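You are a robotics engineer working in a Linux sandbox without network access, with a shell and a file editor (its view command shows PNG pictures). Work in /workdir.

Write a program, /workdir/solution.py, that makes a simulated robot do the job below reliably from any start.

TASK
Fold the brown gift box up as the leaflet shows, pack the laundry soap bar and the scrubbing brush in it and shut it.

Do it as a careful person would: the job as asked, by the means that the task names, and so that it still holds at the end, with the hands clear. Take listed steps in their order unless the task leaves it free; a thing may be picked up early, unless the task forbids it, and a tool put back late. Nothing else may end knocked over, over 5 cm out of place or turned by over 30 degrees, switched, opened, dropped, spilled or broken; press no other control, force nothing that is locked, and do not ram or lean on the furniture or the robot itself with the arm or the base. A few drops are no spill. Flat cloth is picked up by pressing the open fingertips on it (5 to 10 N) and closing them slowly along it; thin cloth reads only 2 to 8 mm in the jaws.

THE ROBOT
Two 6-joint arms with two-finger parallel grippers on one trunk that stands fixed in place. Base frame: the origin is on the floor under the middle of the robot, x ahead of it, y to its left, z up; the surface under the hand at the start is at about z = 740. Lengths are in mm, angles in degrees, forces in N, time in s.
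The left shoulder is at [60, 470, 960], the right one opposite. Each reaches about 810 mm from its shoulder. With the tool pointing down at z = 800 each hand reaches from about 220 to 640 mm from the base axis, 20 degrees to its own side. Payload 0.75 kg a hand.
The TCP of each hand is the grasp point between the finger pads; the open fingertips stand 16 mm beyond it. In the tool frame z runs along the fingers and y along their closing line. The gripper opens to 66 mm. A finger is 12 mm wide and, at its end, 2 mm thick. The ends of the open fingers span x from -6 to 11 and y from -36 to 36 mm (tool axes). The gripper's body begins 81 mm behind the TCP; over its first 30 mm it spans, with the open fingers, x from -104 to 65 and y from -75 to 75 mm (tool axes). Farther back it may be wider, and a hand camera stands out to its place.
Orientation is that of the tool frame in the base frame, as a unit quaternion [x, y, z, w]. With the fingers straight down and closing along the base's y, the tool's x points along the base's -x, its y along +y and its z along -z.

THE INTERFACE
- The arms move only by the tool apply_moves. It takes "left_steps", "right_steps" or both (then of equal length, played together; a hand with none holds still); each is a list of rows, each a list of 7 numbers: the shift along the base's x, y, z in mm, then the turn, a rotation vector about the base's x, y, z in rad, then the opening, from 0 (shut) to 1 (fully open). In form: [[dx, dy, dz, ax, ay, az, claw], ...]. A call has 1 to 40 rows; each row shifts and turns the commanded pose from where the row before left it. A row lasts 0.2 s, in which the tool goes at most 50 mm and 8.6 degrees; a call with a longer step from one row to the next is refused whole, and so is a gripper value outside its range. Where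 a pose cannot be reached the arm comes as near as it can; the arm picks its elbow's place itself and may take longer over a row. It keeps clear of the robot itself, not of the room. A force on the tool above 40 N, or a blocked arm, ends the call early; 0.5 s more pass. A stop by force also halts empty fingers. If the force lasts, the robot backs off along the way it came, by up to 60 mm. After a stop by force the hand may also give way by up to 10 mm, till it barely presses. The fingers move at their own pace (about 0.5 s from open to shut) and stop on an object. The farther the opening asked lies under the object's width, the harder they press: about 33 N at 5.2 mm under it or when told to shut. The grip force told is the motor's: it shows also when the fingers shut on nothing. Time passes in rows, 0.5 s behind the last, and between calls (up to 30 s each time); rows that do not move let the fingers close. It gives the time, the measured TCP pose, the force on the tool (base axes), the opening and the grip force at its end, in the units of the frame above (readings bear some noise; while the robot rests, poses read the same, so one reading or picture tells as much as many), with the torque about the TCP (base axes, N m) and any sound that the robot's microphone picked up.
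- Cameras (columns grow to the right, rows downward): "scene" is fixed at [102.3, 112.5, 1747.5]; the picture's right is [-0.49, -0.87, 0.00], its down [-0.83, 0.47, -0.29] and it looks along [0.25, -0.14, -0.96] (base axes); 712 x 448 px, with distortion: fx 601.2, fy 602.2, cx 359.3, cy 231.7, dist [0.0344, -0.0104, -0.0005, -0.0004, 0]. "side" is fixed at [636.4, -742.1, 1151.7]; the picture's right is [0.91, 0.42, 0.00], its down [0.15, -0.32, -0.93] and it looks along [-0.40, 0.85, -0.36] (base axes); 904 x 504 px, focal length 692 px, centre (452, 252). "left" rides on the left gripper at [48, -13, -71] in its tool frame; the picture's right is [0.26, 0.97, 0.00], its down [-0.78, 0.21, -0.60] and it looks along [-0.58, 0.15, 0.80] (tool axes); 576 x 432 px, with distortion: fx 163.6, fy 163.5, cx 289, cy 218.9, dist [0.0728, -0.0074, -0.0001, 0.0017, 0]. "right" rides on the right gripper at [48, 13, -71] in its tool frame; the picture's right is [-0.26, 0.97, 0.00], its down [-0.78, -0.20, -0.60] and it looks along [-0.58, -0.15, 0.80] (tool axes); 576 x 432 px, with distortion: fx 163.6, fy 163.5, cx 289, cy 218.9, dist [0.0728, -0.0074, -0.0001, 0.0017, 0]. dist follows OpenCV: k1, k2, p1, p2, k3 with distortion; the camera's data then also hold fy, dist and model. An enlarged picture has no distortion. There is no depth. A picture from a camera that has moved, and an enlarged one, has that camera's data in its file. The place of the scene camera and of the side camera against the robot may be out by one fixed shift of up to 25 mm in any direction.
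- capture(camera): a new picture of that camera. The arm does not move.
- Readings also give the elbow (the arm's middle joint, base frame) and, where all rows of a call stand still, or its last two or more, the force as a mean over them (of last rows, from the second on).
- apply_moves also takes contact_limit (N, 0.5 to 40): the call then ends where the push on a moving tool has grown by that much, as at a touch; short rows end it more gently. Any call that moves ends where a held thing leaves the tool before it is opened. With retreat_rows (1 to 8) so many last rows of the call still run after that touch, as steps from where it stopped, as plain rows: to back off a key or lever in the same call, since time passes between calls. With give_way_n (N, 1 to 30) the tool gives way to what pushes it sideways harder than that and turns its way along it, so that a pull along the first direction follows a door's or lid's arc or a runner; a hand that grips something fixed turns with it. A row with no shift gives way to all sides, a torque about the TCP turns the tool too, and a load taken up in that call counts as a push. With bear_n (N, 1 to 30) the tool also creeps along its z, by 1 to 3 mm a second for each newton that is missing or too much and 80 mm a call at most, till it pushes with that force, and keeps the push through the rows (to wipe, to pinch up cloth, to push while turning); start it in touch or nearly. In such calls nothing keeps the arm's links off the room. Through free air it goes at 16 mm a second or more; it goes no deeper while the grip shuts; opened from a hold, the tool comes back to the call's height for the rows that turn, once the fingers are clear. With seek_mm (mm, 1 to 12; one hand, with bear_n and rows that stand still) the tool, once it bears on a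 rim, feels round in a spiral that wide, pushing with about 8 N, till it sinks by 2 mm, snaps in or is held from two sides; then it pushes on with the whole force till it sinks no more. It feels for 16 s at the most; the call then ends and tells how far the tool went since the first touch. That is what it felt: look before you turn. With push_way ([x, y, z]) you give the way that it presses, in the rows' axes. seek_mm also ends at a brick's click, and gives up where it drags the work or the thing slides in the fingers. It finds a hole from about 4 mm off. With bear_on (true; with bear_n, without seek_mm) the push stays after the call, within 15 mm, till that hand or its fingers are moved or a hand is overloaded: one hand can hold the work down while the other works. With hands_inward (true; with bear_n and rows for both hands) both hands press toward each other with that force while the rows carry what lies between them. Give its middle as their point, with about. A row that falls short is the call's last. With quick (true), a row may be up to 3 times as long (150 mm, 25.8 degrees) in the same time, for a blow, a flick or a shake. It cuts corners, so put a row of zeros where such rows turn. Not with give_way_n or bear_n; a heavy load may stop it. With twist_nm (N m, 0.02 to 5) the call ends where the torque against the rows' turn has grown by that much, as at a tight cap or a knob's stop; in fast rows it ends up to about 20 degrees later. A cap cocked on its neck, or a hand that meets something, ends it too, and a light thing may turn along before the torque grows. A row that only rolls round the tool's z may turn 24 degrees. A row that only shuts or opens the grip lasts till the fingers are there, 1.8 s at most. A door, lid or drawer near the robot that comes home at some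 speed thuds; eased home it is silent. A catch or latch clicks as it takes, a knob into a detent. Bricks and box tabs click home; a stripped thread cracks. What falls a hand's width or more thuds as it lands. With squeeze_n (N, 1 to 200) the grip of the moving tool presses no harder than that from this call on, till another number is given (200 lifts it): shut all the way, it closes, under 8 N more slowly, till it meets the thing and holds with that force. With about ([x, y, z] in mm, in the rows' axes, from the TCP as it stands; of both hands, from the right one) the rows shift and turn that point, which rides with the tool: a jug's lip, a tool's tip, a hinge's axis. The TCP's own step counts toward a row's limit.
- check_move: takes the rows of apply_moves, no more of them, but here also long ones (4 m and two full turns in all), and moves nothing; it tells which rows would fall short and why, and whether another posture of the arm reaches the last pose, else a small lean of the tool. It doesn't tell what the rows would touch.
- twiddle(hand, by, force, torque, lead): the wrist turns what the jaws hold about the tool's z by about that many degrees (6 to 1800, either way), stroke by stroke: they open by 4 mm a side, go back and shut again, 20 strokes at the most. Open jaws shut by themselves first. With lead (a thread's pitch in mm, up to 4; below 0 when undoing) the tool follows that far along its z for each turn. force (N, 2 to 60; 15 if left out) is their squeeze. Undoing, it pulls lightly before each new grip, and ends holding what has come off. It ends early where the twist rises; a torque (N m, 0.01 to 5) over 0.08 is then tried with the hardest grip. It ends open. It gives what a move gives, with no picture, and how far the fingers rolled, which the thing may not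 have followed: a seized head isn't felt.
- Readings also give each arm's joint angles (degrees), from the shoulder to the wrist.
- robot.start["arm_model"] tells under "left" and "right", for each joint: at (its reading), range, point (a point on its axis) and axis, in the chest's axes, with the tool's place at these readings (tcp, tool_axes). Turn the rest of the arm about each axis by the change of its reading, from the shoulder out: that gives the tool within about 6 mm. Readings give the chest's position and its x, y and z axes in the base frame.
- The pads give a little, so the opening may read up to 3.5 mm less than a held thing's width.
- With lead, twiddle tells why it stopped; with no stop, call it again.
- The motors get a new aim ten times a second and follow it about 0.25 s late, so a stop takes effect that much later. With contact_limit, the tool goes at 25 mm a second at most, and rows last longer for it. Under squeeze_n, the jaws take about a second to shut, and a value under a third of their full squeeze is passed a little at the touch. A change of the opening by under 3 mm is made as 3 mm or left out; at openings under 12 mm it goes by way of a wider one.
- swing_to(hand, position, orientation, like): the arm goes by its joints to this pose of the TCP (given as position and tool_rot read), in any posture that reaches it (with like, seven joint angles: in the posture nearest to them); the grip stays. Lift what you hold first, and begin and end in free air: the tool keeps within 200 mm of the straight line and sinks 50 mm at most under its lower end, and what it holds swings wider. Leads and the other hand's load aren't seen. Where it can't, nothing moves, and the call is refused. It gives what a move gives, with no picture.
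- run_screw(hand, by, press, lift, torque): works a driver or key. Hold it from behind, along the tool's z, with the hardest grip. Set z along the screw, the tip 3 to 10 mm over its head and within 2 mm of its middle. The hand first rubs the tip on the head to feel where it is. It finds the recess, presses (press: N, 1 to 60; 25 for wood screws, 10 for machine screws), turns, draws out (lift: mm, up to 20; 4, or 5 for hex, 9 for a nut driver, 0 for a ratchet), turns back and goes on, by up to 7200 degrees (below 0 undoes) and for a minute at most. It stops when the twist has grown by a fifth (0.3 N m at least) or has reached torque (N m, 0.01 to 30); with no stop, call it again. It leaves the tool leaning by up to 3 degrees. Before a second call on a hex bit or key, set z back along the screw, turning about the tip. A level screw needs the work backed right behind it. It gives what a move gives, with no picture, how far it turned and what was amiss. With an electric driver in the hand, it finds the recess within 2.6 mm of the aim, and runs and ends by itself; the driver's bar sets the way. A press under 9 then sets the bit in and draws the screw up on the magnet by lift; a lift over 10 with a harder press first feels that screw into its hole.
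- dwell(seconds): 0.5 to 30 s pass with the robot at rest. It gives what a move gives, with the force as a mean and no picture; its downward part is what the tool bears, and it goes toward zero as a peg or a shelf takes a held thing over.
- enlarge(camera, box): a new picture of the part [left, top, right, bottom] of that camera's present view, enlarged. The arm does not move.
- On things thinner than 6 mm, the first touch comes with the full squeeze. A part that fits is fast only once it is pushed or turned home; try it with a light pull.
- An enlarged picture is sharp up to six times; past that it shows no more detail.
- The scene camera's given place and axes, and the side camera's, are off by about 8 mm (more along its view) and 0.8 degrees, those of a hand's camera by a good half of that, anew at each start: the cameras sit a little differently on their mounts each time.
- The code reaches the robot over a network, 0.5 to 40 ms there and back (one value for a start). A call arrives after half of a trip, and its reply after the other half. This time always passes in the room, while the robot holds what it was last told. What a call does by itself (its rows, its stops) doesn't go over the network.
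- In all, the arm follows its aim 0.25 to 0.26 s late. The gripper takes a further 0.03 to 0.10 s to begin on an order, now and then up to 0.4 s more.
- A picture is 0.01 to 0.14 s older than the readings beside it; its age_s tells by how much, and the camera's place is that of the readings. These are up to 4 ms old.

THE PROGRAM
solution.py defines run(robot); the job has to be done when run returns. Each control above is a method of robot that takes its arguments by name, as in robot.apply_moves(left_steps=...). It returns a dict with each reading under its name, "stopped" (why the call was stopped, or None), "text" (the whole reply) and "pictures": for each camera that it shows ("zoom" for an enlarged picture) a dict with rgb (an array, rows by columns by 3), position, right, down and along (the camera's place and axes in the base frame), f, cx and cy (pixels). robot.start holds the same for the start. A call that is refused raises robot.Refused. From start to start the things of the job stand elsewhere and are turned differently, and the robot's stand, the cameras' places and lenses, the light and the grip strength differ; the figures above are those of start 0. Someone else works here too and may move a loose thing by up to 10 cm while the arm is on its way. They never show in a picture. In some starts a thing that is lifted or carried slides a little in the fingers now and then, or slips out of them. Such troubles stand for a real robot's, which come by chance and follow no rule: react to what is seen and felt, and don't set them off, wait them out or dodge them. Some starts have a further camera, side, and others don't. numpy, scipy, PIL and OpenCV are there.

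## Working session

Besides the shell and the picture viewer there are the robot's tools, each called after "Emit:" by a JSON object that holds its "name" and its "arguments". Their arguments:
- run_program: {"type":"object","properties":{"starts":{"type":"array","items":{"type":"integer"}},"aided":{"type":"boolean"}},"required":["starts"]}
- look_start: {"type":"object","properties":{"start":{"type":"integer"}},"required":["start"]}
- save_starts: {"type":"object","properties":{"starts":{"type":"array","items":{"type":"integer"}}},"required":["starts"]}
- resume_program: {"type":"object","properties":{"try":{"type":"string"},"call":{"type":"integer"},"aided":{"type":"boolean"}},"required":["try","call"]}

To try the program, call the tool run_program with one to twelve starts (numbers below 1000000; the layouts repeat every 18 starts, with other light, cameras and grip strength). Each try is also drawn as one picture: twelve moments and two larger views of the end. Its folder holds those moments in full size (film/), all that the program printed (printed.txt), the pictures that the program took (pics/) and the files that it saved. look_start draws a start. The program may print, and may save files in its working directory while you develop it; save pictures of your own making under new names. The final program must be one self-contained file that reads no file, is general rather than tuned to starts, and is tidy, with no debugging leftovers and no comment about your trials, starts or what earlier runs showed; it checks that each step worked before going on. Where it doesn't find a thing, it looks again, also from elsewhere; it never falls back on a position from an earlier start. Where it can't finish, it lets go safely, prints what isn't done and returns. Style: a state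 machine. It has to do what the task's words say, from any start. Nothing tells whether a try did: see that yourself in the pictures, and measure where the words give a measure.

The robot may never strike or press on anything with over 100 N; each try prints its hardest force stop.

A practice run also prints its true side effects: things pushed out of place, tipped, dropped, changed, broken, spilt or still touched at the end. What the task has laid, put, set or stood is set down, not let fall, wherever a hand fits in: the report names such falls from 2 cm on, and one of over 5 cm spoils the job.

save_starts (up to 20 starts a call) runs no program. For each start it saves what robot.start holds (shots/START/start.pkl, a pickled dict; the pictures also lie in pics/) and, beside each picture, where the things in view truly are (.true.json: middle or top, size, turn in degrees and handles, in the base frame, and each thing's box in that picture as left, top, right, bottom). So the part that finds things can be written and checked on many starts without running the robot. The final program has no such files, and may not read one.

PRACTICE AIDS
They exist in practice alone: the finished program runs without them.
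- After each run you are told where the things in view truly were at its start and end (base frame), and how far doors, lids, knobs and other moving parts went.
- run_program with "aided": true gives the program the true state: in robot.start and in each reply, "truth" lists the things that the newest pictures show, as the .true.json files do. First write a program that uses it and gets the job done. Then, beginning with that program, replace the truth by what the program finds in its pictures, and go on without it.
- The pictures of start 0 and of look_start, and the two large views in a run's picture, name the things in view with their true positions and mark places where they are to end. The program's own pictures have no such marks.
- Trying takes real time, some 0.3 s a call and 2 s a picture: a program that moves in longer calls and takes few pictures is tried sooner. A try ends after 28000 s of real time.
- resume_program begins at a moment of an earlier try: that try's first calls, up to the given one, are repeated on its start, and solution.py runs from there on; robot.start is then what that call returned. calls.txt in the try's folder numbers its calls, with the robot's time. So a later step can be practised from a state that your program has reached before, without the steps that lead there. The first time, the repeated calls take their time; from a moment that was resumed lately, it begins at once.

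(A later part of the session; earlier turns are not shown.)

```bash
cd /workdir && cat src/m1_model.py src/m2_rig.py
```

```text
"""Folds the gift box, packs the soap bar and the brush into it and shuts it.

Lengths are in mm, forces in N, angles in degrees unless a name says otherwise.
Box frame: origin on the table under the middle of the base, y toward the lid, z up.
"""
import functools
import heapq
import itertools
from dataclasses import dataclass, replace

import cv2
import numpy as np
from scipy.spatial.transform import Rotation

HANDS = ("left", "right")
OTHER = {"left": "right", "right": "left"}
X, Y, Z = np.eye(3)
TABLE_Z = 740.0


class Trouble(Exception):
    """A step did not go as it should; the state machine looks again and decides."""


# ---------------------------------------------------------------- small geometry

def sind(a):
    return np.sin(np.radians(a))


def cosd(a):
    return np.cos(np.radians(a))


def unit(v):
    v = np.asarray(v, float)
    return v / np.linalg.norm(v, axis=-1, keepdims=True)


def capped(v, most):
    return v * min(1.0, most / max(np.linalg.norm(v), 1e-9))


def wrap(a):
    return (a + 180.0) % 360.0 - 180.0


def from_rotvec(v):
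    return cv2.Rodrigues(np.asarray(v, float))[0]


def to_rotvec(rot):
    return Rotation.from_matrix(rot).as_rotvec()


def turn(axis, degrees):
    return from_rotvec(np.asarray(axis, float) * np.radians(degrees))


def tool_axes(z, y):
    """The tool's orientation with the fingers along z, closing as nearly as may be along y."""
    z = unit(z)
    y = unit(y - z * (y @ z))
    return np.stack([np.cross(y, z), y, z], 1)


@dataclass
class Frame:
    """A rigid transform."""
    rot: np.ndarray
    origin: np.ndarray

    def __call__(self, points):
        return np.asarray(points, float) @ self.rot.T + self.origin

    def __matmul__(self, inner):
        return Frame(self.rot @ inner.rot, self(inner.origin))

    def inverse(self):
        return Frame(self.rot.T, -self.origin @ self.rot)

    def flat(self):
        """Its place on the table as x, y and yaw."""
        return np.array([*self.origin[:2], np.degrees(np.arctan2(self.rot[1, 0], self.rot[0, 0]))])


def on_table(place):
    return Frame(turn(Z, place[2]), np.array([place[0], place[1], TABLE_Z]))


def cuboid_distance(points, low, high):
    """Signed distance from points to an upright cuboid."""
    beyond = np.maximum(np.subtract(low, points), np.subtract(points, high))
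    return np.linalg.norm(np.maximum(beyond, 0), axis=-1) + np.minimum(beyond.max(-1), 0)


# ---------------------------------------------------------------- the blank

BOARD = 2.8


@dataclass
class Panel:
    """A stiff part of the blank, as it lies flat. Its crease runs across `out`, `at` from the middle."""
    parent: str
    out: np.ndarray
    at: float
    outline: np.ndarray

    @property
    def length(self):
        return (self.outline @ self.out[:2]).max() - self.at


def make_panels():
    def both_halves(half):
        return np.array(half + [(-x, y) for x, y in half[::-1]], float)

    panels = {
        "base": Panel("", Y, 0.0, both_halves([(91.5, -76.5), (91.5, 76.5)])),
        "front wall": Panel("base", -Y, 76.5, both_halves([(93, -133.3), (93, -76.5)])),
        "wall top": Panel("front wall", -Y, 133.3, both_halves([(89.5, -140.2), (89.5, -133.3)])),
        "inner wall": Panel("wall top", -Y, 140.2, both_halves([(86, -195.8), (89, -140.2)])),
        "back wall": Panel("base", Y, 76.5, both_halves([(92, 76.5), (92, 133.8)])),
        "lid": Panel("back wall", Y, 133.8, both_halves([(88, 133.8), (88, 276.8)])),
        "lid flap": Panel("lid", Y, 276.8, both_halves([(83, 276.8), (73, 325.4)])),
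    }
    side = np.array([(91.5, -74.6), (148.6, -74.6), (148.6, 74.6), (91.5, 74.6)])
    ear = np.array([(95.3, 73.2), (147, 73.2), (147, 113), (137.2, 133), (95.3, 133)])
    wing = np.array([(87, 138.8), (106, 146.7), (120.5, 164.5), (136, 193.5), (136, 251), (87, 270.3)])
    for name, s in (("left", -1), ("right", 1)):
        panels[f"{name} side"] = Panel("base", s * X, 91.5, side * (s, 1))
        panels[f"{name} front ear"] = Panel(f"{name} side", -Y, 73.2, ear * (s, -1))
        panels[f"{name} back ear"] = Panel(f"{name} side", Y, 73.2, ear * (s, 1))
        panels[f"{name} lid wing"] = Panel("lid", s * X, 87.0, wing * (s, 1))
    return panels


PANELS = make_panels()
CREASES = [name for name in PANELS if name != "base"]
SIDES = ["left side", "right side"]
EARS = ["left front ear", "right front ear", "left back ear", "right back ear"]
WINGS = ["left lid wing", "right lid wing"]
ROLL = ["front wall", "wall top", "inner wall"]
LID = ["back wall", "lid", "lid flap", *WINGS]


def lineage(name):
    """A panel and those that it hangs on."""
    return [name, *lineage(PANELS[name].parent)] if name else []


def crease_axis(name):
    """A point on a panel's crease and the direction about which it folds up, on the flat blank."""
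    panel = PANELS[name]
    return panel.out * panel.at + Z * BOARD / 2, np.cross(panel.out, Z)


def panel_frames(angles):
    """Where each panel of the flat blank goes, in the box frame, at these crease angles."""
    frames = {"base": Frame(np.eye(3), np.zeros(3))}
    for name in CREASES:
        point, axis = crease_axis(name)
        rot = turn(axis, angles.get(name, 0.0))
        frames[name] = frames[PANELS[name].parent] @ Frame(rot, point - rot @ point)
    return frames


def box_distance(points, angles, skip=()):
    """Distance from points in the box frame to the nearest panel."""
    nearest = np.full(points.shape[:-1], np.inf)
    for name, frame in panel_frames(angles).items():
        if name not in skip:
            outline = PANELS[name].outline
            local = (points - frame.origin) @ frame.rot
            nearest = np.minimum(nearest, cuboid_distance(local, [*outline.min(0), 0], [*outline.max(0), BOARD]))
    return nearest


# ---------------------------------------------------------------- the arms

SHOULDER = {"left": np.array([60.0, 470.0, 960.0]), "right": np.array([60.0, -470.0, 960.0])}
MIRROR = {"left": -1, "right": 1}
UPPER_ARM, FOREARM, WRIST_TO_TCP, ELBOW_OFFSET = 305.94, 300.0, 199.8, 11.31
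JOINT_STIFFNESS = np.array([78.0, 260.0, 210.0, 55.0, 110.0, 20.0])  # N m per rad
JOINT_PLAY = np.array([0.13, 0.8, 0.47, 0.17, 0.26, 0.17])
JOINT_SAG = np.array([0.0, 1.3, 0.15, 0.0, 0.0, 0.0])
JAW = 66.0
TIP = np.array([3.2, 0.0, 16.0])
TRUNK_RADIUS = 85.0
PLATFORM = ([-400, -590, 780], [172, 590, 843])


def arm_forward(hand, q):
    """The TCP's position, the tool's orientation and the Jacobian (m, rad) at six joint angles."""
    s, shoulder = MIRROR[hand], SHOULDER[hand]
    waist = turn(Z, s * q[0])
    elbow = shoulder + waist @ turn(Y, q[1] + ELBOW_OFFSET)[:, 2] * UPPER_ARM
    forearm = waist @ turn(Y, q[1] + q[2])
    wrist = elbow + forearm[:, 2] * FOREARM
    rolled = forearm @ turn(Z, s * q[3])
    rot = rolled @ turn(Y, q[4]) @ turn(Z, s * q[5])
    tcp = wrist + rot[:, 2] * WRIST_TO_TCP
    axes = np.array([s * Z, waist[:, 1], waist[:, 1], s * forearm[:, 2], rolled[:, 1], s * rot[:, 2]])
    levers = (tcp - np.array([shoulder, shoulder, elbow, wrist, wrist, wrist])) / 1000
    return tcp, rot, np.hstack([np.cross(axes, levers), axes]).T


def arm_inverse(hand, tcp, rot):
    """Joint angles, the stretch from shoulder to wrist, the wrist and the elbow, for arrays of poses."""
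    s = MIRROR[hand]
    wrist = tcp - rot[..., 2] * WRIST_TO_TCP
    w = wrist - SHOULDER[hand]
    stretch = np.linalg.norm(w, axis=-1)
    d = np.clip(stretch, 50, UPPER_ARM + FOREARM - 0.1)
    azimuth = np.arctan2(w[..., 1], w[..., 0])
    slope = np.arctan2(np.hypot(w[..., 0], w[..., 1]), w[..., 2])
    upper = slope - np.arccos((UPPER_ARM ** 2 + d ** 2 - FOREARM ** 2) / (2 * UPPER_ARM * d))
    fore = slope + np.arccos((FOREARM ** 2 + d ** 2 - UPPER_ARM ** 2) / (2 * FOREARM * d))
    ca, sa, cf, sf = np.cos(azimuth), np.sin(azimuth), np.cos(fore), np.sin(fore)
    axes = np.stack([np.stack(row, -1) for row in
                     ((ca * cf, sa * cf, -sf), (-sa, ca, 0 * ca), (ca * sf, sa * sf, cf))], -2)
    m = axes @ rot
    upper = upper - np.radians(ELBOW_OFFSET)
    q = np.stack([s * azimuth, upper, fore - upper, s * np.arctan2(m[..., 1, 2], m[..., 0, 2]),
                  np.arccos(np.clip(m[..., 2, 2], -1, 1)), s * np.arctan2(m[..., 2, 1], -m[..., 2, 0])], -1)
    return np.degrees(q), stretch, wrist, wrist - axes[..., 2, :] * FOREARM


# The corners of a fingertip, from the middle of its pad, and the edges that run from them toward the hand.
FINGER_CORNERS = np.array([(x, y, 0.0) for x in (-6, 6) for y in (0, 2)])
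FINGER_EDGES = np.array([(x, y, -1.0) for x in (-0.34, 0.34) for y in (0.1, 0.45)])

# The hand as spheres (x, y, z, radius) in the tool frame. A finger's y counts from its pad's tip.
FINGER_BALLS = np.array([(2, 4.5, -2, 9), (-4, 9, -20, 11), (7, 9, -20, 11), (-13, 15, -46, 14), (15, 15, -46, 14),
                         (0, 17, -66, 18)], float)
BODY_BALLS = np.array([*[(x, y, -88, 18) for x in (-9, 9) for y in (-63, -32, 32, 63)], (0, 0, -90, 24),
                       (48, 0, -86, 19), (-18, 0, -116, 34), (-60, 0, -122, 18), (-86, 0, -116, 26),
                       (-104, 0, -106, 26), (0, 0, -155, 36), (0, 0, -200, 38)], float)
FOREARM_BALLS = np.linspace(0.17, 1, 6)
HAND_RADII = np.concatenate([FINGER_BALLS[:, 3], FINGER_BALLS[:, 3], BODY_BALLS[:, 3]])
ARM_RADII = np.concatenate([HAND_RADII, np.full(len(FOREARM_BALLS), 36.0)])
FINGER_COUNT = 2 * len(FINGER_BALLS)


def hand_balls(tcp, rot, width):
    """The centres of the hand's spheres for arrays of poses and openings."""
    side = np.concatenate([np.ones(len(FINGER_BALLS)), -np.ones(len(FINGER_BALLS)), np.zeros(len(BODY_BALLS))])
    local = np.concatenate([FINGER_BALLS[:, :3], FINGER_BALLS[:, :3] * (1, -1, 1), BODY_BALLS[:, :3]])
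    local = local + np.multiply.outer(np.multiply.outer(np.asarray(width) / 2, side), Y)
    return local @ np.swapaxes(rot, -1, -2) + tcp[..., None, :]


def arm_balls(hand, tcp, rot, width):
    """The centres of the spheres of the hand and the forearm."""
    _, _, wrist, elbow = arm_inverse(hand, tcp, rot)
    forearm = wrist[..., None, :] + (elbow - wrist)[..., None, :] * FOREARM_BALLS[:, None]
    return np.concatenate([hand_balls(tcp, rot, width), forearm], -2)


def arm_gap(one, others):
    """The least gap between one arm's spheres (any number of poses) and each of the other arm's poses."""
    a = one.reshape(-1, 3).astype(np.float32) - np.float32([400, 0, 800])
    b = others.astype(np.float32) - np.float32([400, 0, 800])
    square = (b * b).sum(-1)[..., None] + (a * a).sum(-1) - 2 * b @ a.T
    gaps = np.sqrt(np.maximum(square, 0)) - np.resize(ARM_RADII, len(a)).astype(np.float32)
    return (gaps.min(-1) - ARM_RADII).min(-1)


# ---------------------------------------------------------------- moving the arms

@dataclass
class Pose:
    """A pose of the tool with its opening."""
    tcp: np.ndarray
    rot: np.ndarray
    width: float

    def seen_from(self, frame):
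        return Pose(frame(self.tcp), frame.rot @ self.rot, self.width)

    def shifted(self, by):
        return Pose(self.tcp + by, self.rot, self.width)

    def opened(self, width):
        return Pose(self.tcp, self.rot, width)

    def tip(self, finger=0):
        """The tip of the finger on the tool's +y (1) or -y (-1) side, or the point between the tips."""
        return self.tcp + self.rot @ (TIP + Y * finger * self.width / 2)


def posture(hand, pose):
    """The joint angles and the opening for a pose."""
    return np.append(arm_inverse(hand, pose.tcp, pose.rot)[0], pose.width)


def posed(hand, q):
    return Pose(*arm_forward(hand, q)[:2], q[6])


def tip_at(point, rot, width=0.0, finger=0):
    """The pose that puts a fingertip at a point."""
    return Pose(point - rot @ (TIP + Y * finger * width / 2), rot, width)


def swung(pose, finger, axis, degrees):
    """The pose turned about one of its fingertips."""
    return tip_at(pose.tip(finger), turn(axis, degrees) @ pose.rot, pose.width, finger)


def nudged(frame, by):
    """A frame shifted by the first three numbers and turned about its origin by the last three."""
    return Frame(from_rotvec(np.radians(by[3:])) @ frame.rot, frame.origin + by[:3])


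class Calibration:
    """How an arm truly stands against its readings: offsets of its joints, of its foot and of its camera's mount."""
    SPREAD = np.array([0.6, 0.5, 0.5, 2.0, 2.0, 3.0, 6.0, 3.0, 2.5, 0.25, 0.25, 0.1, 4.3, 3.0, 4.3, 0.4, 0.4, 0.4])
    DRIFT = np.array([0.02, 0.02, 0.02, 0.06, 0.06, 0.06, 0.4, 0.4, 0.4, 0.02, 0.02, 0, 0, 0, 0, 0, 0, 0])
    MOUNT = slice(12, 18)

    def __init__(self, hand, values=np.zeros(18)):
        s, shoulder = MIRROR[hand], Frame(np.eye(3), SHOULDER[hand])
        self.hand, self.offsets = hand, np.append(values[:6], 0)
        self.foot = nudged(shoulder, values[6:12]) @ shoulder.inverse()
        axes = tool_axes((-0.5767, -0.1527 * s, 0.8025), np.array([-0.7758, -0.2052 * s, -0.5966]))
        self.mount = nudged(Frame(axes, np.array([48.0, 13.0 * s, -71.0])), values[self.MOUNT])

    def true_pose(self, read):
        return posed(self.hand, posture(self.hand, read) + self.offsets).seen_from(self.foot)

    def read_posture(self, pose):
        return posture(self.hand, pose.seen_from(self.foot.inverse())) - self.offsets

    def camera(self, pose):
        return Frame(pose.rot, pose.tcp) @ self.mount


class Rig:
    """The robot's two arms.

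    `aim` is where each tool would rest now if nothing touched it. What is `sent` differs from that by the joints'
    sag, and by their friction, which makes each joint trail in the direction of its `lead`.
    """

    def __init__(self, robot):
        self.robot = robot
        self.reply = robot.start
        self.heard = ""
        self.calibration = {hand: Calibration(hand) for hand in HANDS}
        self.aim = {hand: self.pose(hand) for hand in HANDS}
        self.lead = {hand: np.zeros(6) for hand in HANDS}
        self.sent = {hand: self.command(hand) for hand in HANDS}

    def take(self, reply):
        if "left_position" in reply:
            self.reply = reply
            self.heard += reply["text"]
        return reply

    def recalibrate(self, calibration):
        hand = calibration.hand
        self.aim[hand] = calibration.true_pose(posed(hand, self.calibration[hand].read_posture(self.aim[hand])))
        self.calibration[hand] = calibration

    def pose(self, hand):
        return self.calibration[hand].true_pose(self.reading(hand))

    def reading(self, hand):
        rot = Rotation.from_quat(self.reply[f"{hand}_tool_rot"]).as_matrix()
        width = float(np.clip(self.reply[f"{hand}_width"], 0, JAW))
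        return Pose(np.array(self.reply[f"{hand}_position"], float), rot, width)

    def joints(self, hand):
        return np.delete(self.reply[f"{hand}_joint angles"], 2)

    def effort(self, hand):
        """The force with which the tool pushes."""
        return -np.array(self.reply[f"{hand}_force"], float)

    def moment(self, hand):
        return np.array(self.reply[f"{hand}_moment"], float)

    def command(self, hand):
        q = self.calibration[hand].read_posture(self.aim[hand])
        return posed(hand, q + np.append(JOINT_PLAY * self.lead[hand] - JOINT_SAG, 0))

    def next_row(self, hand):
        """The row that takes the command as near to the aim as one row can."""
        last, goal = self.sent[hand], self.command(hand)
        shift, spin = capped(goal.tcp - last.tcp, 49.5), capped(to_rotvec(goal.rot @ last.rot.T), np.radians(8.5))
        self.sent[hand] = Pose(last.tcp + shift, from_rotvec(spin) @ last.rot, goal.width)
        return [*map(float, shift), *map(float, spin), float(np.clip(goal.width / JAW, 0, 1))]

    def rows_to(self, hand, poses, step, angle, stuck):
        rows = []
        for pose in poses:
            start = self.aim[hand]
            shift, spin = pose.tcp - start.tcp, to_rotvec(pose.rot @ start.rot.T)
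            count = int(np.ceil(max(np.linalg.norm(shift) / step, np.degrees(np.linalg.norm(spin)) / angle, 1e-6)))
            for share in np.linspace(0, 1, count + 1)[1:]:
                before = posture(hand, self.aim[hand])
                self.aim[hand] = Pose(start.tcp + shift * share, from_rotvec(spin * share) @ start.rot, pose.width)
                if not stuck:
                    self.lead[hand] = np.clip(self.lead[hand] + 25 * (posture(hand, self.aim[hand]) - before)[:6], -1, 1)
                rows.append(self.next_row(hand))
        while max(map(abs, (row := self.next_row(hand))[:6])) > 1e-4:
            rows.append(row)
        return rows

    def move(self, paths, step=40.0, angle=8.0, stuck=False, **options):
        """Takes the hands through their lists of poses, together. A tool that is stuck only changes its push."""
        rows = {hand: self.rows_to(hand, poses, step, angle, stuck) for hand, poses in paths.items()}
        count = max(map(len, rows.values()))
        for hand in rows:
            rows[hand] += [[0.0] * 6 + [rows[hand][-1][6]]] * (count - len(rows[hand]))
        for first in range(0, count, 40):
            steps = {f"{hand}_steps": part[first:first + 40] for hand, part in rows.items()}
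            reply = self.take(self.robot.apply_moves(**steps, **options))
            if reply["stopped"]:
                for hand in rows:
                    self.sent[hand], self.lead[hand] = self.reading(hand).opened(self.aim[hand].width), np.zeros(6)
                    sagged = posed(hand, posture(hand, self.sent[hand]) + np.append(JOINT_SAG, 0))
                    self.aim[hand] = self.calibration[hand].true_pose(sagged)
                raise Trouble(reply["stopped"])

    def go(self, hand, *poses, **options):
        self.move({hand: poses}, **options)

    def settle(self, *hands, within=1.5, tries=2):
        """In free air: takes the readings as the truth about the aims, and moves again where they are off."""
        goals = {hand: self.aim[hand] for hand in hands}
        for tries_left in range(tries, -1, -1):
            for hand in hands:
                self.aim[hand] = self.pose(hand).opened(goals[hand].width)
                self.sent[hand] = self.command(hand)
            off = {hand: [goal] for hand, goal in goals.items() if np.linalg.norm(goal.tcp - self.aim[hand].tcp) > within}
            if not off or not tries_left:
                return
            self.move(off)

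    def sprung(self, hand, pose, force):
        """The aim at which the soft arm pushes with that much more force than it does at `pose`."""
        jacobian = arm_forward(hand, self.joints(hand))[2]
        give = jacobian @ (jacobian[:3].T @ force / JOINT_STIFFNESS)
        return Pose(pose.tcp + 1000 * give[:3], from_rotvec(give[3:]) @ pose.rot, pose.width)

    def push(self, hand, force):
        self.go(hand, self.sprung(hand, self.aim[hand], force), stuck=True)

    def lag_force(self, hand, goal):
        """How much harder the arm would have to push to get its TCP to a goal."""
        jacobian = arm_forward(hand, self.joints(hand))[2][:3]
        return np.linalg.solve(1000 * jacobian @ (jacobian / JOINT_STIFFNESS).T, goal.tcp - self.pose(hand).tcp)

    def follow(self, paths, most=8.0, step=12.0, note=None):
        """Takes hands through pairs of a pose and the force expected there, and pushes up to `most` harder where they lag."""
        extra = {hand: np.zeros(3) for hand in paths}
        for stop in zip(*paths.values()):
            goals = dict(zip(paths, stop))
            self.move({hand: [self.sprung(hand, pose, force + extra[hand])] for hand, (pose, force) in goals.items()}, step=step)
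            for hand, (pose, _) in goals.items():
                extra[hand] = capped(extra[hand] + 0.6 * self.lag_force(hand, pose), most)
            if note: note(f"lag {[np.round(pose.tcp - self.pose(hand).tcp) for hand, (pose, _) in goals.items()]}".replace("array", ""))

    def hold_force(self, hand, force, tries=2, within=2.5):
        """Brings the push of a tool that is stuck on something to this force."""
        for _ in range(tries):
            error = force - self.effort(hand)
            if np.linalg.norm(error) < within:
                return
            self.push(hand, 0.7 * error)

    def touch(self, hand, pose):
        """Comes straight down to a pose, or on beyond it, until a fingertip touches something firm."""
        self.go(hand, pose.shifted(Z * 9), step=25)
        self.settle(hand, tries=0)
        free = self.effort(hand)[2]
        for depth in (1, 5, 9, 13, 17):
            self.go(hand, pose.shifted(-Z * depth), step=5)
            if free - self.effort(hand)[2] > 4.5:
                return
        raise Trouble("the finger found nothing to press on")

    def press_on(self, hand, pose, force):
        self.touch(hand, pose)
        self.hold_force(hand, force, tries=4, within=3.5)

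    def lift_off(self, hand, height):
        """Takes the load off a pressing tool, and raises it, slowly at first."""
        here = self.pose(hand).opened(self.aim[hand].width)
        rising = [here.shifted(Z * z) for z in (0, 5, 10, 20, height)]
        self.go(hand, *rising, step=22)

    def picture(self, camera):
        return self.take(self.robot.capture(camera=camera))["pictures"][camera]

    def enlarged(self, camera, box):
        return self.take(self.robot.enlarge(camera=camera, box=[int(side) for side in box]))["pictures"]["zoom"]
```

```bash
cd /workdir && cat src/m3_plan.py dev/harness.py dev/dry.py dev/resume.py
```

```text
# ---------------------------------------------------------------- planning

SIZES = {"soap bar": np.array([105.0, 48.0, 28.0]), "brush": np.array([100.0, 44.0, 31.0])}
LEAFLET = np.array([(x, y, z) for x, z in ((0, 0), (90, 285)) for y in (-215, 215)], float)
LOW_JOINTS = np.array([-170.0, -95.0, 8.0, -160.0, 16.0, -162.0])
HIGH_JOINTS = np.array([170.0, 66.0, 165.0, 160.0, 120.0, 162.0])
LONGEST_STRETCH = 585.0
HOVER = 90.0
BODY_BERTH = 33.0  # the arms refuse to come nearer to the robot's body
TRIFLING, EASY, BEARABLE = 1.2, 3.0, 4.0  # costs of plans
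PARKED = {"left": np.array([12.0, -25.0, 115.0, 0.0, 80.0, 0.0]), "right": np.array([12.0, -25.0, 115.0, 0.0, 80.0, 0.0])}


@dataclass
class World:
    """What is known of the room. The x of `edge` and of `leaflet` points away from the robot."""
    box: Frame
    edge: Frame
    leaflet: Frame
    things: dict
    angles: dict
    failed: tuple = ()  # hands and poses from which a step went wrong

    def distance(self, points, skip=(), berth=BODY_BERTH):
        """Distance from points to the robot's platform and trunk (less a berth), the leaflet and the loose things."""
        nearest = np.minimum(cuboid_distance(points, *PLATFORM), np.hypot(points[..., 0], points[..., 1]) - TRUNK_RADIUS) - berth
        local = self.leaflet.inverse()(points)
        nearest = np.minimum(nearest, np.maximum(0.3 * local[..., 2] - 0.95 * local[..., 0], abs(local[..., 1]) - 260))
        for name, frame in self.things.items():
            if name not in skip:
                size = SIZES[name]
                nearest = np.minimum(nearest, cuboid_distance(frame.inverse()(points), size * (-0.5, -0.5, 0),
                                                              size * (0.5, 0.5, 1)))
        return nearest

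    def room(self, points):
        """Distance from points to anything but the arms."""
        to_box = box_distance(self.box.inverse()(points), self.angles)
        return np.minimum(np.minimum(self.distance(points), to_box), points[..., 2] - TABLE_Z)


@dataclass
class Way:
    """One way in which a hand may do its part of a step, as key poses in the box frame."""
    cost: float
    keys: list
    style: object = None


class Choice:
    """Ways with equally many key poses, less those that would run into the table or the box."""

    def __init__(self, ways, stages, touched=()):
        tcp = np.array([[key.tcp for key in way.keys] for way in ways])
        rot = np.array([[key.rot for key in way.keys] for way in ways])
        width = np.array([[key.width for key in way.keys] for way in ways])
        balls = hand_balls(tcp, rot, width)
        fingers, body = balls[..., :FINGER_COUNT, :], balls[..., FINGER_COUNT:, :]
        room = (body[..., 2] - HAND_RADII[FINGER_COUNT:]).min((1, 2)) - 8
        for key, angles in stages:
            room = np.minimum(room, (box_distance(body[:, key], angles) - HAND_RADII[FINGER_COUNT:]).min(1) - 8)
            room = np.minimum(room, (box_distance(fingers[:, key], angles, touched) - HAND_RADII[:FINGER_COUNT]).min(1))
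        keep = np.flatnonzero(room > 0)
        self.ways = [ways[i] for i in keep]
        self.tcp, self.rot, self.width = tcp[keep], rot[keep], width[keep]
        self.cost = np.array([way.cost for way in self.ways]) + np.maximum(0, 1 - room[keep] / 6)

    def within_reach(self, hand, world, touched=()):
        """The numbers of the ways that this arm can go, with their costs and the arm's spheres."""
        tcp, rot = world.box(self.tcp), world.box.rot @ self.rot
        q, stretch, _, _ = arm_inverse(hand, tcp, rot)
        slack = np.minimum(q - LOW_JOINTS, HIGH_JOINTS - q).min((1, 2))
        stretch = stretch.max(1)
        smooth = abs(np.diff(q, axis=1)).max((1, 2)) < 120
        found = np.flatnonzero((slack > 0) & (stretch < LONGEST_STRETCH) & smooth)
        balls = arm_balls(hand, tcp[found], rot[found], self.width[found])
        room = (world.distance(balls, touched) - ARM_RADII).min((1, 2))
        cost = (self.cost[found] + np.maximum(0, 1 - slack[found] / 15) + np.maximum(0, stretch[found] - 545) / 40
                + np.maximum(0, 1 - room / 30))
        for who, pose in world.failed:
            alike = (np.linalg.norm(tcp[found, 0] - pose.tcp, axis=1) < 12) & (abs(rot[found, 0] - pose.rot).max((1, 2)) < 0.12)
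            cost += 0.7 * alike * (who == hand)
        free = room > 8
        return found[free], cost[free], balls[free]


@functools.cache
def tool_turns(leans, azimuths, rolls):
    """Orientations of the tool that point down, upright or leaning, each with its lean."""
    return [(lean, tool_axes(turn(Z, azimuth) @ (sind(lean), 0, -cosd(lean)), Y) @ turn(Z, roll))
            for lean in leans for azimuth in range(0, 360, azimuths if lean else 360) for roll in range(0, 360, rolls)]


def anchor_ways(spots, leans=(0, 15, 28, 40), azimuths=30, rolls=45):
    """Shut fingers that press on one of these spots."""
    return [Way((lean / 35) ** 2, [tip_at(spot + Z * (HOVER - 20), rot), tip_at(spot, rot)], spot)
            for spot in spots for lean, rot in tool_turns(leans, azimuths, rolls)]


@dataclass
class Plan:
    """Which hand works in which way, and how the other one holds the box meanwhile."""
    cost: float
    hand: str
    way: Way
    anchor: Way = None


def crowding(gaps):
    """What it costs that the arms come this near to each other."""
    return np.where(gaps > 12, np.maximum(0, 45 - gaps) / 15, np.inf)


def best_plan(step, world, enough=0.0):
    """The cheapest plan for a step, or the first whose cost is low enough, or None."""
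    best = None
    for hand in HANDS:
        numbers, costs, balls = step.work.within_reach(hand, world, step.touched)
        if len(numbers) and step.anchors:
            holds, hold_costs, hold_balls = step.anchors.within_reach(OTHER[hand], world, step.touched)
            spots = np.array([step.anchors.ways[i].style for i in holds]).reshape(-1, 3)
            hold_costs = hold_costs + np.where(world.edge.inverse()(world.box(spots))[:, 0] > 25, 0, np.inf)
        for i in np.argsort(costs)[:12]:
            way = step.work.ways[numbers[i]]
            bound = best.cost if best else 12.0
            if costs[i] >= bound or (cost := costs[i] + step.surcharge(hand, way, world)) >= bound:
                continue
            if not step.anchors:
                best = Plan(cost, hand, way)
                continue
            totals = cost + hold_costs + step.anchor_cost(way, spots)
            order = np.argsort(totals)
            for first in range(0, len(order), 60):
                some = order[first:first + 60]
                if totals[some[0]] >= bound:
                    break
                hovering, pressing = hold_balls[some, 0], hold_balls[some, 1]
                paid = totals[some] + crowding(np.minimum(arm_gap(balls[i, [0, -1]], hovering), arm_gap(balls[i], pressing)))
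                if paid.min() < bound:
                    bound = paid.min()
                    best = Plan(bound, hand, way, step.anchors.ways[holds[some[paid.argmin()]]])
            if best and best.cost <= enough:
                return best
    return best


def plan_cost(step, world):
    plan = best_plan(step, world, enough=TRIFLING)
    return max(TRIFLING, plan.cost) if plan and plan.cost < BEARABLE else 2 * BEARABLE


def joint_line(hand, start, end, count):
    """Poses along a straight line between two sets of joint angles and openings."""
    return [posed(hand, q) for q in np.linspace(start, end, count)]


def find_route(world, starts, goals, busy, laden):
    """Pairs of postures through which both arms get from their starts to their goals without touching anything."""
    stops = {}
    for hand in HANDS:
        raised = [pose.shifted(Z * 110) for pose in (starts[hand], goals[hand])]
        stops[hand] = [posture(hand, starts[hand]), posture(hand, goals[hand]), np.append(PARKED[hand], goals[hand].width)]
        stops[hand] += [posture(hand, pose) for pose in raised if arm_inverse(hand, pose.tcp, pose.rot)[1] < 600]
        if hand == busy:
            del stops[hand][2:]

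    @functools.cache
    def sweep(hand, a, b):
        poses = joint_line(hand, stops[hand][a], stops[hand][b], 16)
        balls = np.array([arm_balls(hand, pose.tcp, pose.rot, pose.width) for pose in poses])
        room = (world.room(balls) - ARM_RADII).min(1)
        if hand == laden:
            load = np.array([pose.tip() + np.outer((-32, 0, 32), pose.rot[:, 0]) for pose in poses])
            room = np.minimum(room, world.room(load).min(1) - 28)
        return balls, room

    def is_free(here, there):
        (left, left_room), (right, right_room) = (sweep(hand, a, b) for hand, a, b in zip(HANDS, here, there))
        between = np.array([arm_gap(one, other[None])[0] for one, other in zip(left, right)])
        return all(room.min() > min(30, room[0] - 4, room[-1] - 4) and room[1:-1].min() > min(8, room[0] - 4)
                   for room in (left_room, right_room, between))

    def duration(here, there):
        return 15 + max(abs(stops[hand][a] - stops[hand][b])[:6].max() for hand, a, b in zip(HANDS, here, there))

    pairs = list(itertools.product(*(range(len(stops[hand])) for hand in HANDS)))
    queue, reached = [(0.0, [(0, 0)])], set()
    while queue:
        time, route = heapq.heappop(queue)
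        if route[-1] in reached or (len(route) > 1 and not is_free(*route[-2:])):
            continue
        if route[-1] == (1, 1):
            return [{hand: stops[hand][i] for hand, i in zip(HANDS, pair)} for pair in route]
        reached.add(route[-1])
        for pair in pairs:
            heapq.heappush(queue, (time + duration(route[-1], pair), route + [pair]))
    raise Trouble("no free way for the arms")


def travel(rig, world, goals, busy=None, laden=None):
    """Takes the hands through free air to their goals. A hand without one comes back if it makes way; a busy one stays."""
    starts = {hand: rig.pose(hand) if hand == busy else rig.aim[hand] for hand in HANDS}
    route = find_route(world, starts, {**starts, **goals}, busy, laden)
    paths = {hand: [] for hand in HANDS if hand != busy}
    for here, there in zip(route, route[1:]):
        count = 1
        for hand in paths:
            poses = joint_line(hand, here[hand], there[hand], 9)
            for a, b in zip(poses, poses[1:]):
                spin = np.degrees(np.linalg.norm(to_rotvec(b.rot @ a.rot.T)))
                count = max(count, 8 * np.linalg.norm(b.tcp - a.tcp) / 42, 8 * spin / 7.8)
        for hand in paths:
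            paths[hand] += joint_line(hand, here[hand], there[hand], int(count) + 2)[1:]
    rig.move(paths, step=25.0 if laden else 49.0, angle=8.5)


# ================= dev harness (real sight, truth only for printing) =================
import pickle, base64, time as _time
np.set_printoptions(precision=1, suppress=True, linewidth=200)
I = lambda v: ','.join(f'{x:.0f}' for x in v)
SHORT = {k: ''.join(w[0] for w in k.split()) for k in CREASES}
SAVED = None

class DevRig(Rig):
    def __init__(s, robot):
        s.T = {}; s.fresh = set(); s.shots = []; s.log = []; s.aim = {}; s.calls = -1
        super().__init__(robot); s.take(robot.start)
    def take(s, r):
        for t in r.get('truth') or []: s.T[t['name'].replace('brown gift box ', '')] = t
        if r.get('truth'): s.fresh = {t['name'].replace('brown gift box ', '') for t in r['truth']}
        s.calls += 1
        if 'left_position' in r:
            for l in r['text'].split('\n'):
                if not l.startswith(('stop', 't:', 'left_', 'right_', 'chest', 'left joints allow', 'right joints allow')): print('   NOTE', l[:200])
        s.log.append(({h: (p.tcp, p.rot) for h, p in s.aim.items()}, {k: v for k, v in r.items() if k != 'pictures'}))
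        return super().take(r)
    def true_box(s):
        b = s.T['brown gift box']; return on_table([*b['centre'][:2], b['yaw']])
    def true_angles(s): return {k: s.T[k]['now'] if k in s.T else 0.0 for k in CREASES}
    told = {}
    def brief(s, changes=False):
        if not s.T: return f"t={s.reply['t']:.0f} #{s.calls}"
        b = s.T['brown gift box']; old, s.told = s.told, s.true_angles()
        return f"t={s.reply['t']:.0f} #{s.calls} ({b['centre'][0]:.0f},{b['centre'][1]:.0f},{b['yaw']:.0f}{'^%d' % b['tilt'] if b['tilt'] else ''}) " + ' '.join(f"{SHORT[k]}={v:.{int(abs(v) < 9)}f}{'' if k in s.fresh else '?'}" for k, v in s.true_angles().items() if (abs(v - old.get(k, 0)) if changes else abs(v)) > 0.6) + s.items(changes)
    lay = {}
    def items(s, changes):
        old, s.lay = s.lay, {k[-5:]: I([*v['centre'], v['yaw'], v['tilt']]) for k, v in s.T.items() if k in ('laundry soap bar', 'scrubbing brush')}
        return ''.join(f' {k}={v}' for k, v in s.lay.items() if v != old.get(k) or not changes)
    def zoom(s, c, X, half):
        p = s.cams[c]
        d = np.asarray(X, float) - p['position']; z = d @ p['along']
        u = p['cx'] + p['f'] * (d @ p['right']) / z; v = p['cy'] + p['f'] * (d @ p['down']) / z
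        H, W = p['rgb'].shape[:2]; a = half * p['f'] / z; b = a * H / W
        u = np.clip(u, a, W - a); v = np.clip(v, b, H - b)
        s.enlarged(c, [max(0, u - a), max(0, v - b), min(W, u + a), min(H, v + b)])

class DevJob(Job):
    verbose = False; plan = None
    def __init__(s, robot):
        super().__init__(robot); s.rig = DevRig(robot); s.marks = {}; s.shots = []; s.pending = []
        s.rig.cams = dict(robot.start.get('pictures', {}))
        if SAVED:
            d = pickle.loads(base64.b64decode(SAVED)); P = lambda t: Pose(*t); F = lambda t: Frame(*t)
            s.sight.state, s.sight.cov = d['sight']; r = s.rig; r.calls = d['calls']; r.lead = d['lead']
            r.calibration = {h: s.sight.calibration(h) for h in HANDS}
            r.aim = {h: P(d['aim'][h]) for h in HANDS}; r.sent = {h: P(d['sent'][h]) for h in HANDS}
            s.world = World(s.sight.box, F(d['edge']), F(d['leaflet']), {k: F(v) for k, v in d['things'].items()}, s.sight.angles)
            r.cams = {c: {**p, 'rgb': np.zeros(p['rgb'], np.uint8)} for c, p in d['cams'].items()}
            s.scene = View('scene', r.cams['scene']); s.scene.camera = s.sight.camera(s.scene); vars(s).update(d.get('more', {})); s.adopt()
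    def state(s):
        r, w, U = s.rig, s.world, lambda o: tuple(vars(o).values())
        return dict(sight=(s.sight.state.copy(), s.sight.cov.copy()), calls=r.calls, lead=dict(r.lead), aim={h: U(r.aim[h]) for h in HANDS}, sent={h: U(r.sent[h]) for h in HANDS},
                    edge=U(w.edge), leaflet=U(w.leaflet), things={k: U(v) for k, v in w.things.items()}, cams={c: {**p, 'rgb': p['rgb'].shape} for c, p in r.cams.items() if c not in HANDS},
                    more={k: pickle.loads(pickle.dumps(getattr(s, k))) for k in ('done',) if hasattr(s, k)})
    def mark(s): s.marks[s.rig.calls] = s.state()
    def view(s, source, picture=None):
        picture = picture or s.rig.picture(source)
        ok, png = cv2.imencode('.png', picture['rgb'])
        s.pending.append((source, {**picture, 'rgb': png}, {k: v for k, v in s.rig.reply.items() if k not in ('pictures', 'truth', 'text')}))
        s.before = (s.sight.state.copy(), s.sight.cov.copy())
        return super().view(source, picture)
    def seen(s, tag, doubtful=()):
        s.shots.append(dict(tag=tag, views=s.pending, before=s.before, after=s.sight.state.copy(), doubtful=list(doubtful), truth=dict(s.rig.T), calls=s.rig.calls)); s.pending = []
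        if not s.rig.T: return ' '.join([I(s.sight.state[:3]), *[f'{SHORT[k]}={v:.0f}' for k, v in s.sight.angles.items() if abs(v) > 2]])
        d = s.sight.state[:3] - s.rig.true_box().flat(); d[2] = wrap(d[2]); T = s.rig.true_angles()
        return f'err {I(d)} ' + ' '.join(f'{SHORT[k]}{v - T[k]:+.0f}' for k, v in s.sight.angles.items() if abs(v - T[k]) > 3.5 and k in s.rig.fresh)
    def survey(s, **k):
        doubtful = list(s.doubtful)
        try: super().survey(**k)
        finally: print('   done', s.rig.brief(not s.verbose), '|', s.seen('survey', doubtful)); s.mark()
    def glance(s, hands, **k):
        try: return super().glance(hands, **k)
        finally:
            e = s.seen('glance')
            if s.verbose: print('   glance', e)
    def note(s, tag):
        if not s.verbose: return
        rig, h = s.rig, s.plan.hand; inv = s.world.box.inverse()
        print("  ", tag, "tip", I(inv(rig.pose(h).tip(getattr(s.plan.way.style, 'finger', 0)))), 'F', I(inv.rot @ rig.effort(h)), 'A', I(inv(rig.pose(OTHER[h]).tip())), 'F', I(inv.rot @ rig.effort(OTHER[h])), rig.brief(True).split(' p bar')[0])
    def carry_out(s, step, plan):
        s.plan = plan; k = plan.way.keys[1]
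        print('==', type(step).__name__, step.name, plan.hand, f'cost {plan.cost:.1f}', *(['z', I(k.rot[:, 2] * 10), 'tip', I(k.tip()), *(['anchor', I(plan.anchor.style), I(plan.anchor.keys[1].rot[:, 2] * 10)] if plan.anchor else [])] if s.verbose else []))
        super().carry_out(step, plan)
    def move_box(s, goal):
        print('== Move to', I(goal), f'cpu {_time.process_time():.0f}'); super().move_box(np.array(goal, float))
    def spot(s, name, hand):
        try: super().spot(name, hand)
        finally:
            s.seen('spot'); t = [v for k, v in s.rig.T.items() if name in k]
            print('   spot', I(s.world.things[name].flat()) if name in s.world.things else None, 'true', *[I([*v['centre'], v['yaw']]) for v in t])
    def stage(s, stage, most=14):
        for _ in range(most):
            try:
                if s.advance(stage): return
            except Trouble as e:
                print('   TROUBLE', str(e)[:90], s.rig.brief(True)); s.recover()
        raise Trouble('too many steps')
    def room(s):
        w = s.world; print('   edge', I(w.edge.flat()), 'leaflet', I(w.leaflet.flat()), *[f'{k} {I(v.flat())}' for k, v in w.things.items()])

def run(robot):
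    job = DevJob(robot)
    try: main(job)
    except Exception:
        import traceback; print(traceback.format_exc()[-900:])
    finally:
        print('END', job.rig.brief()); print(' ' * 2600)
        for n, o in (('log', job.rig.log), ('shots', job.shots), ('marks', job.marks)): pickle.dump(o, open(n + '.pkl', 'wb'))
# usage: dry.py [layouts] : the planner's whole sequence, offline
from vt import *
I=lambda v:','.join(f'{x:.0f}' for x in v)
ROOMS=pickle.load(open('/workdir/dev/rooms.pkl','rb'))
ROOMS[13]['edge']=np.array([125,125,44.]); ROOMS[5]['edge']=np.array([290,0,0.])
def world_of(i):
    r=ROOMS[i]; return World(on_table(r['box']),on_table(r['edge']),on_table(r['leaflet']),{k:on_table(v) for k,v in r['things'].items()},{**{k:0.0 for k in CREASES},'tabs':0,'soap bar':0,'brush':0})
def dry(w,stages=STAGES):
    out=[]
    for stage in stages:
        for n in range(16):
            steps=stage(w.angles)
            if not steps: break
            plans=[(p,s) for s in steps if (p:=best_plan(s,w)) and p.cost<BEARABLE]
            try:
                if plans:
                    p,s=min(plans,key=lambda x:x[0].cost); w.angles={**w.angles,**s.result}; out.append(f"{type(s).__name__[0]}{''.join(x[0] for x in s.name.split())}{p.cost:.0f}")
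                    if stage is pack_steps: del w.things[s.name]
                elif stage is pack_steps and not any(within_grasp(s.name,w) for s in steps):
                    s,p=plan_fetch(steps[0].name,w); w.things[s.name]=Frame(np.eye(3),s.shift)@w.things[s.name]; out.append(f'Fetch({I(s.shift)}){p.cost:.0f}')
                else:
                    t=time.time(); goal=choose_place(w,steps,steps_ahead(stage,w.angles)); t=time.time()-t; legs=''
                    for _ in range(3):
                        m=plan_move(w,goal)
                        if not m: legs+='!'; break
                        s,p=m; w.box=on_table(s.places[-1] if hasattr(s,'places') else w.box.flat()+s.shift); legs+=f'{type(s).__name__[0]}{p.cost:.0f}'
                        if np.allclose(w.box.flat()[:2],goal[:2],atol=1) and abs(wrap(w.box.flat()[2]-goal[2]))<1: break
                    out.append(f"[{I(goal)} {legs} {t:.0f}s]")
            except Trouble as e: return ' '.join(out)+f' FAIL {steps[0].name}: {e}'
    return ' '.join(out)
if __name__=='__main__':
    for i in map(int,sys.argv[1:]): print(i,I(ROOMS[i]['box']),dry(world_of(i)),flush=True)
# usage: resume.py RUN CALL -> dev/saved.py (put it after harness.py in the build)
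import sys,glob,pickle,base64
m=pickle.load(open(glob.glob('/workdir/runs/'+sys.argv[1]+'*')[-1]+'/marks.pkl','rb'))
if len(sys.argv)<3: print(list(m)); sys.exit()
open('/workdir/dev/saved.py','w').write('\nSAVED = %r\n'%base64.b64encode(pickle.dumps(m[int(sys.argv[2])])))
```

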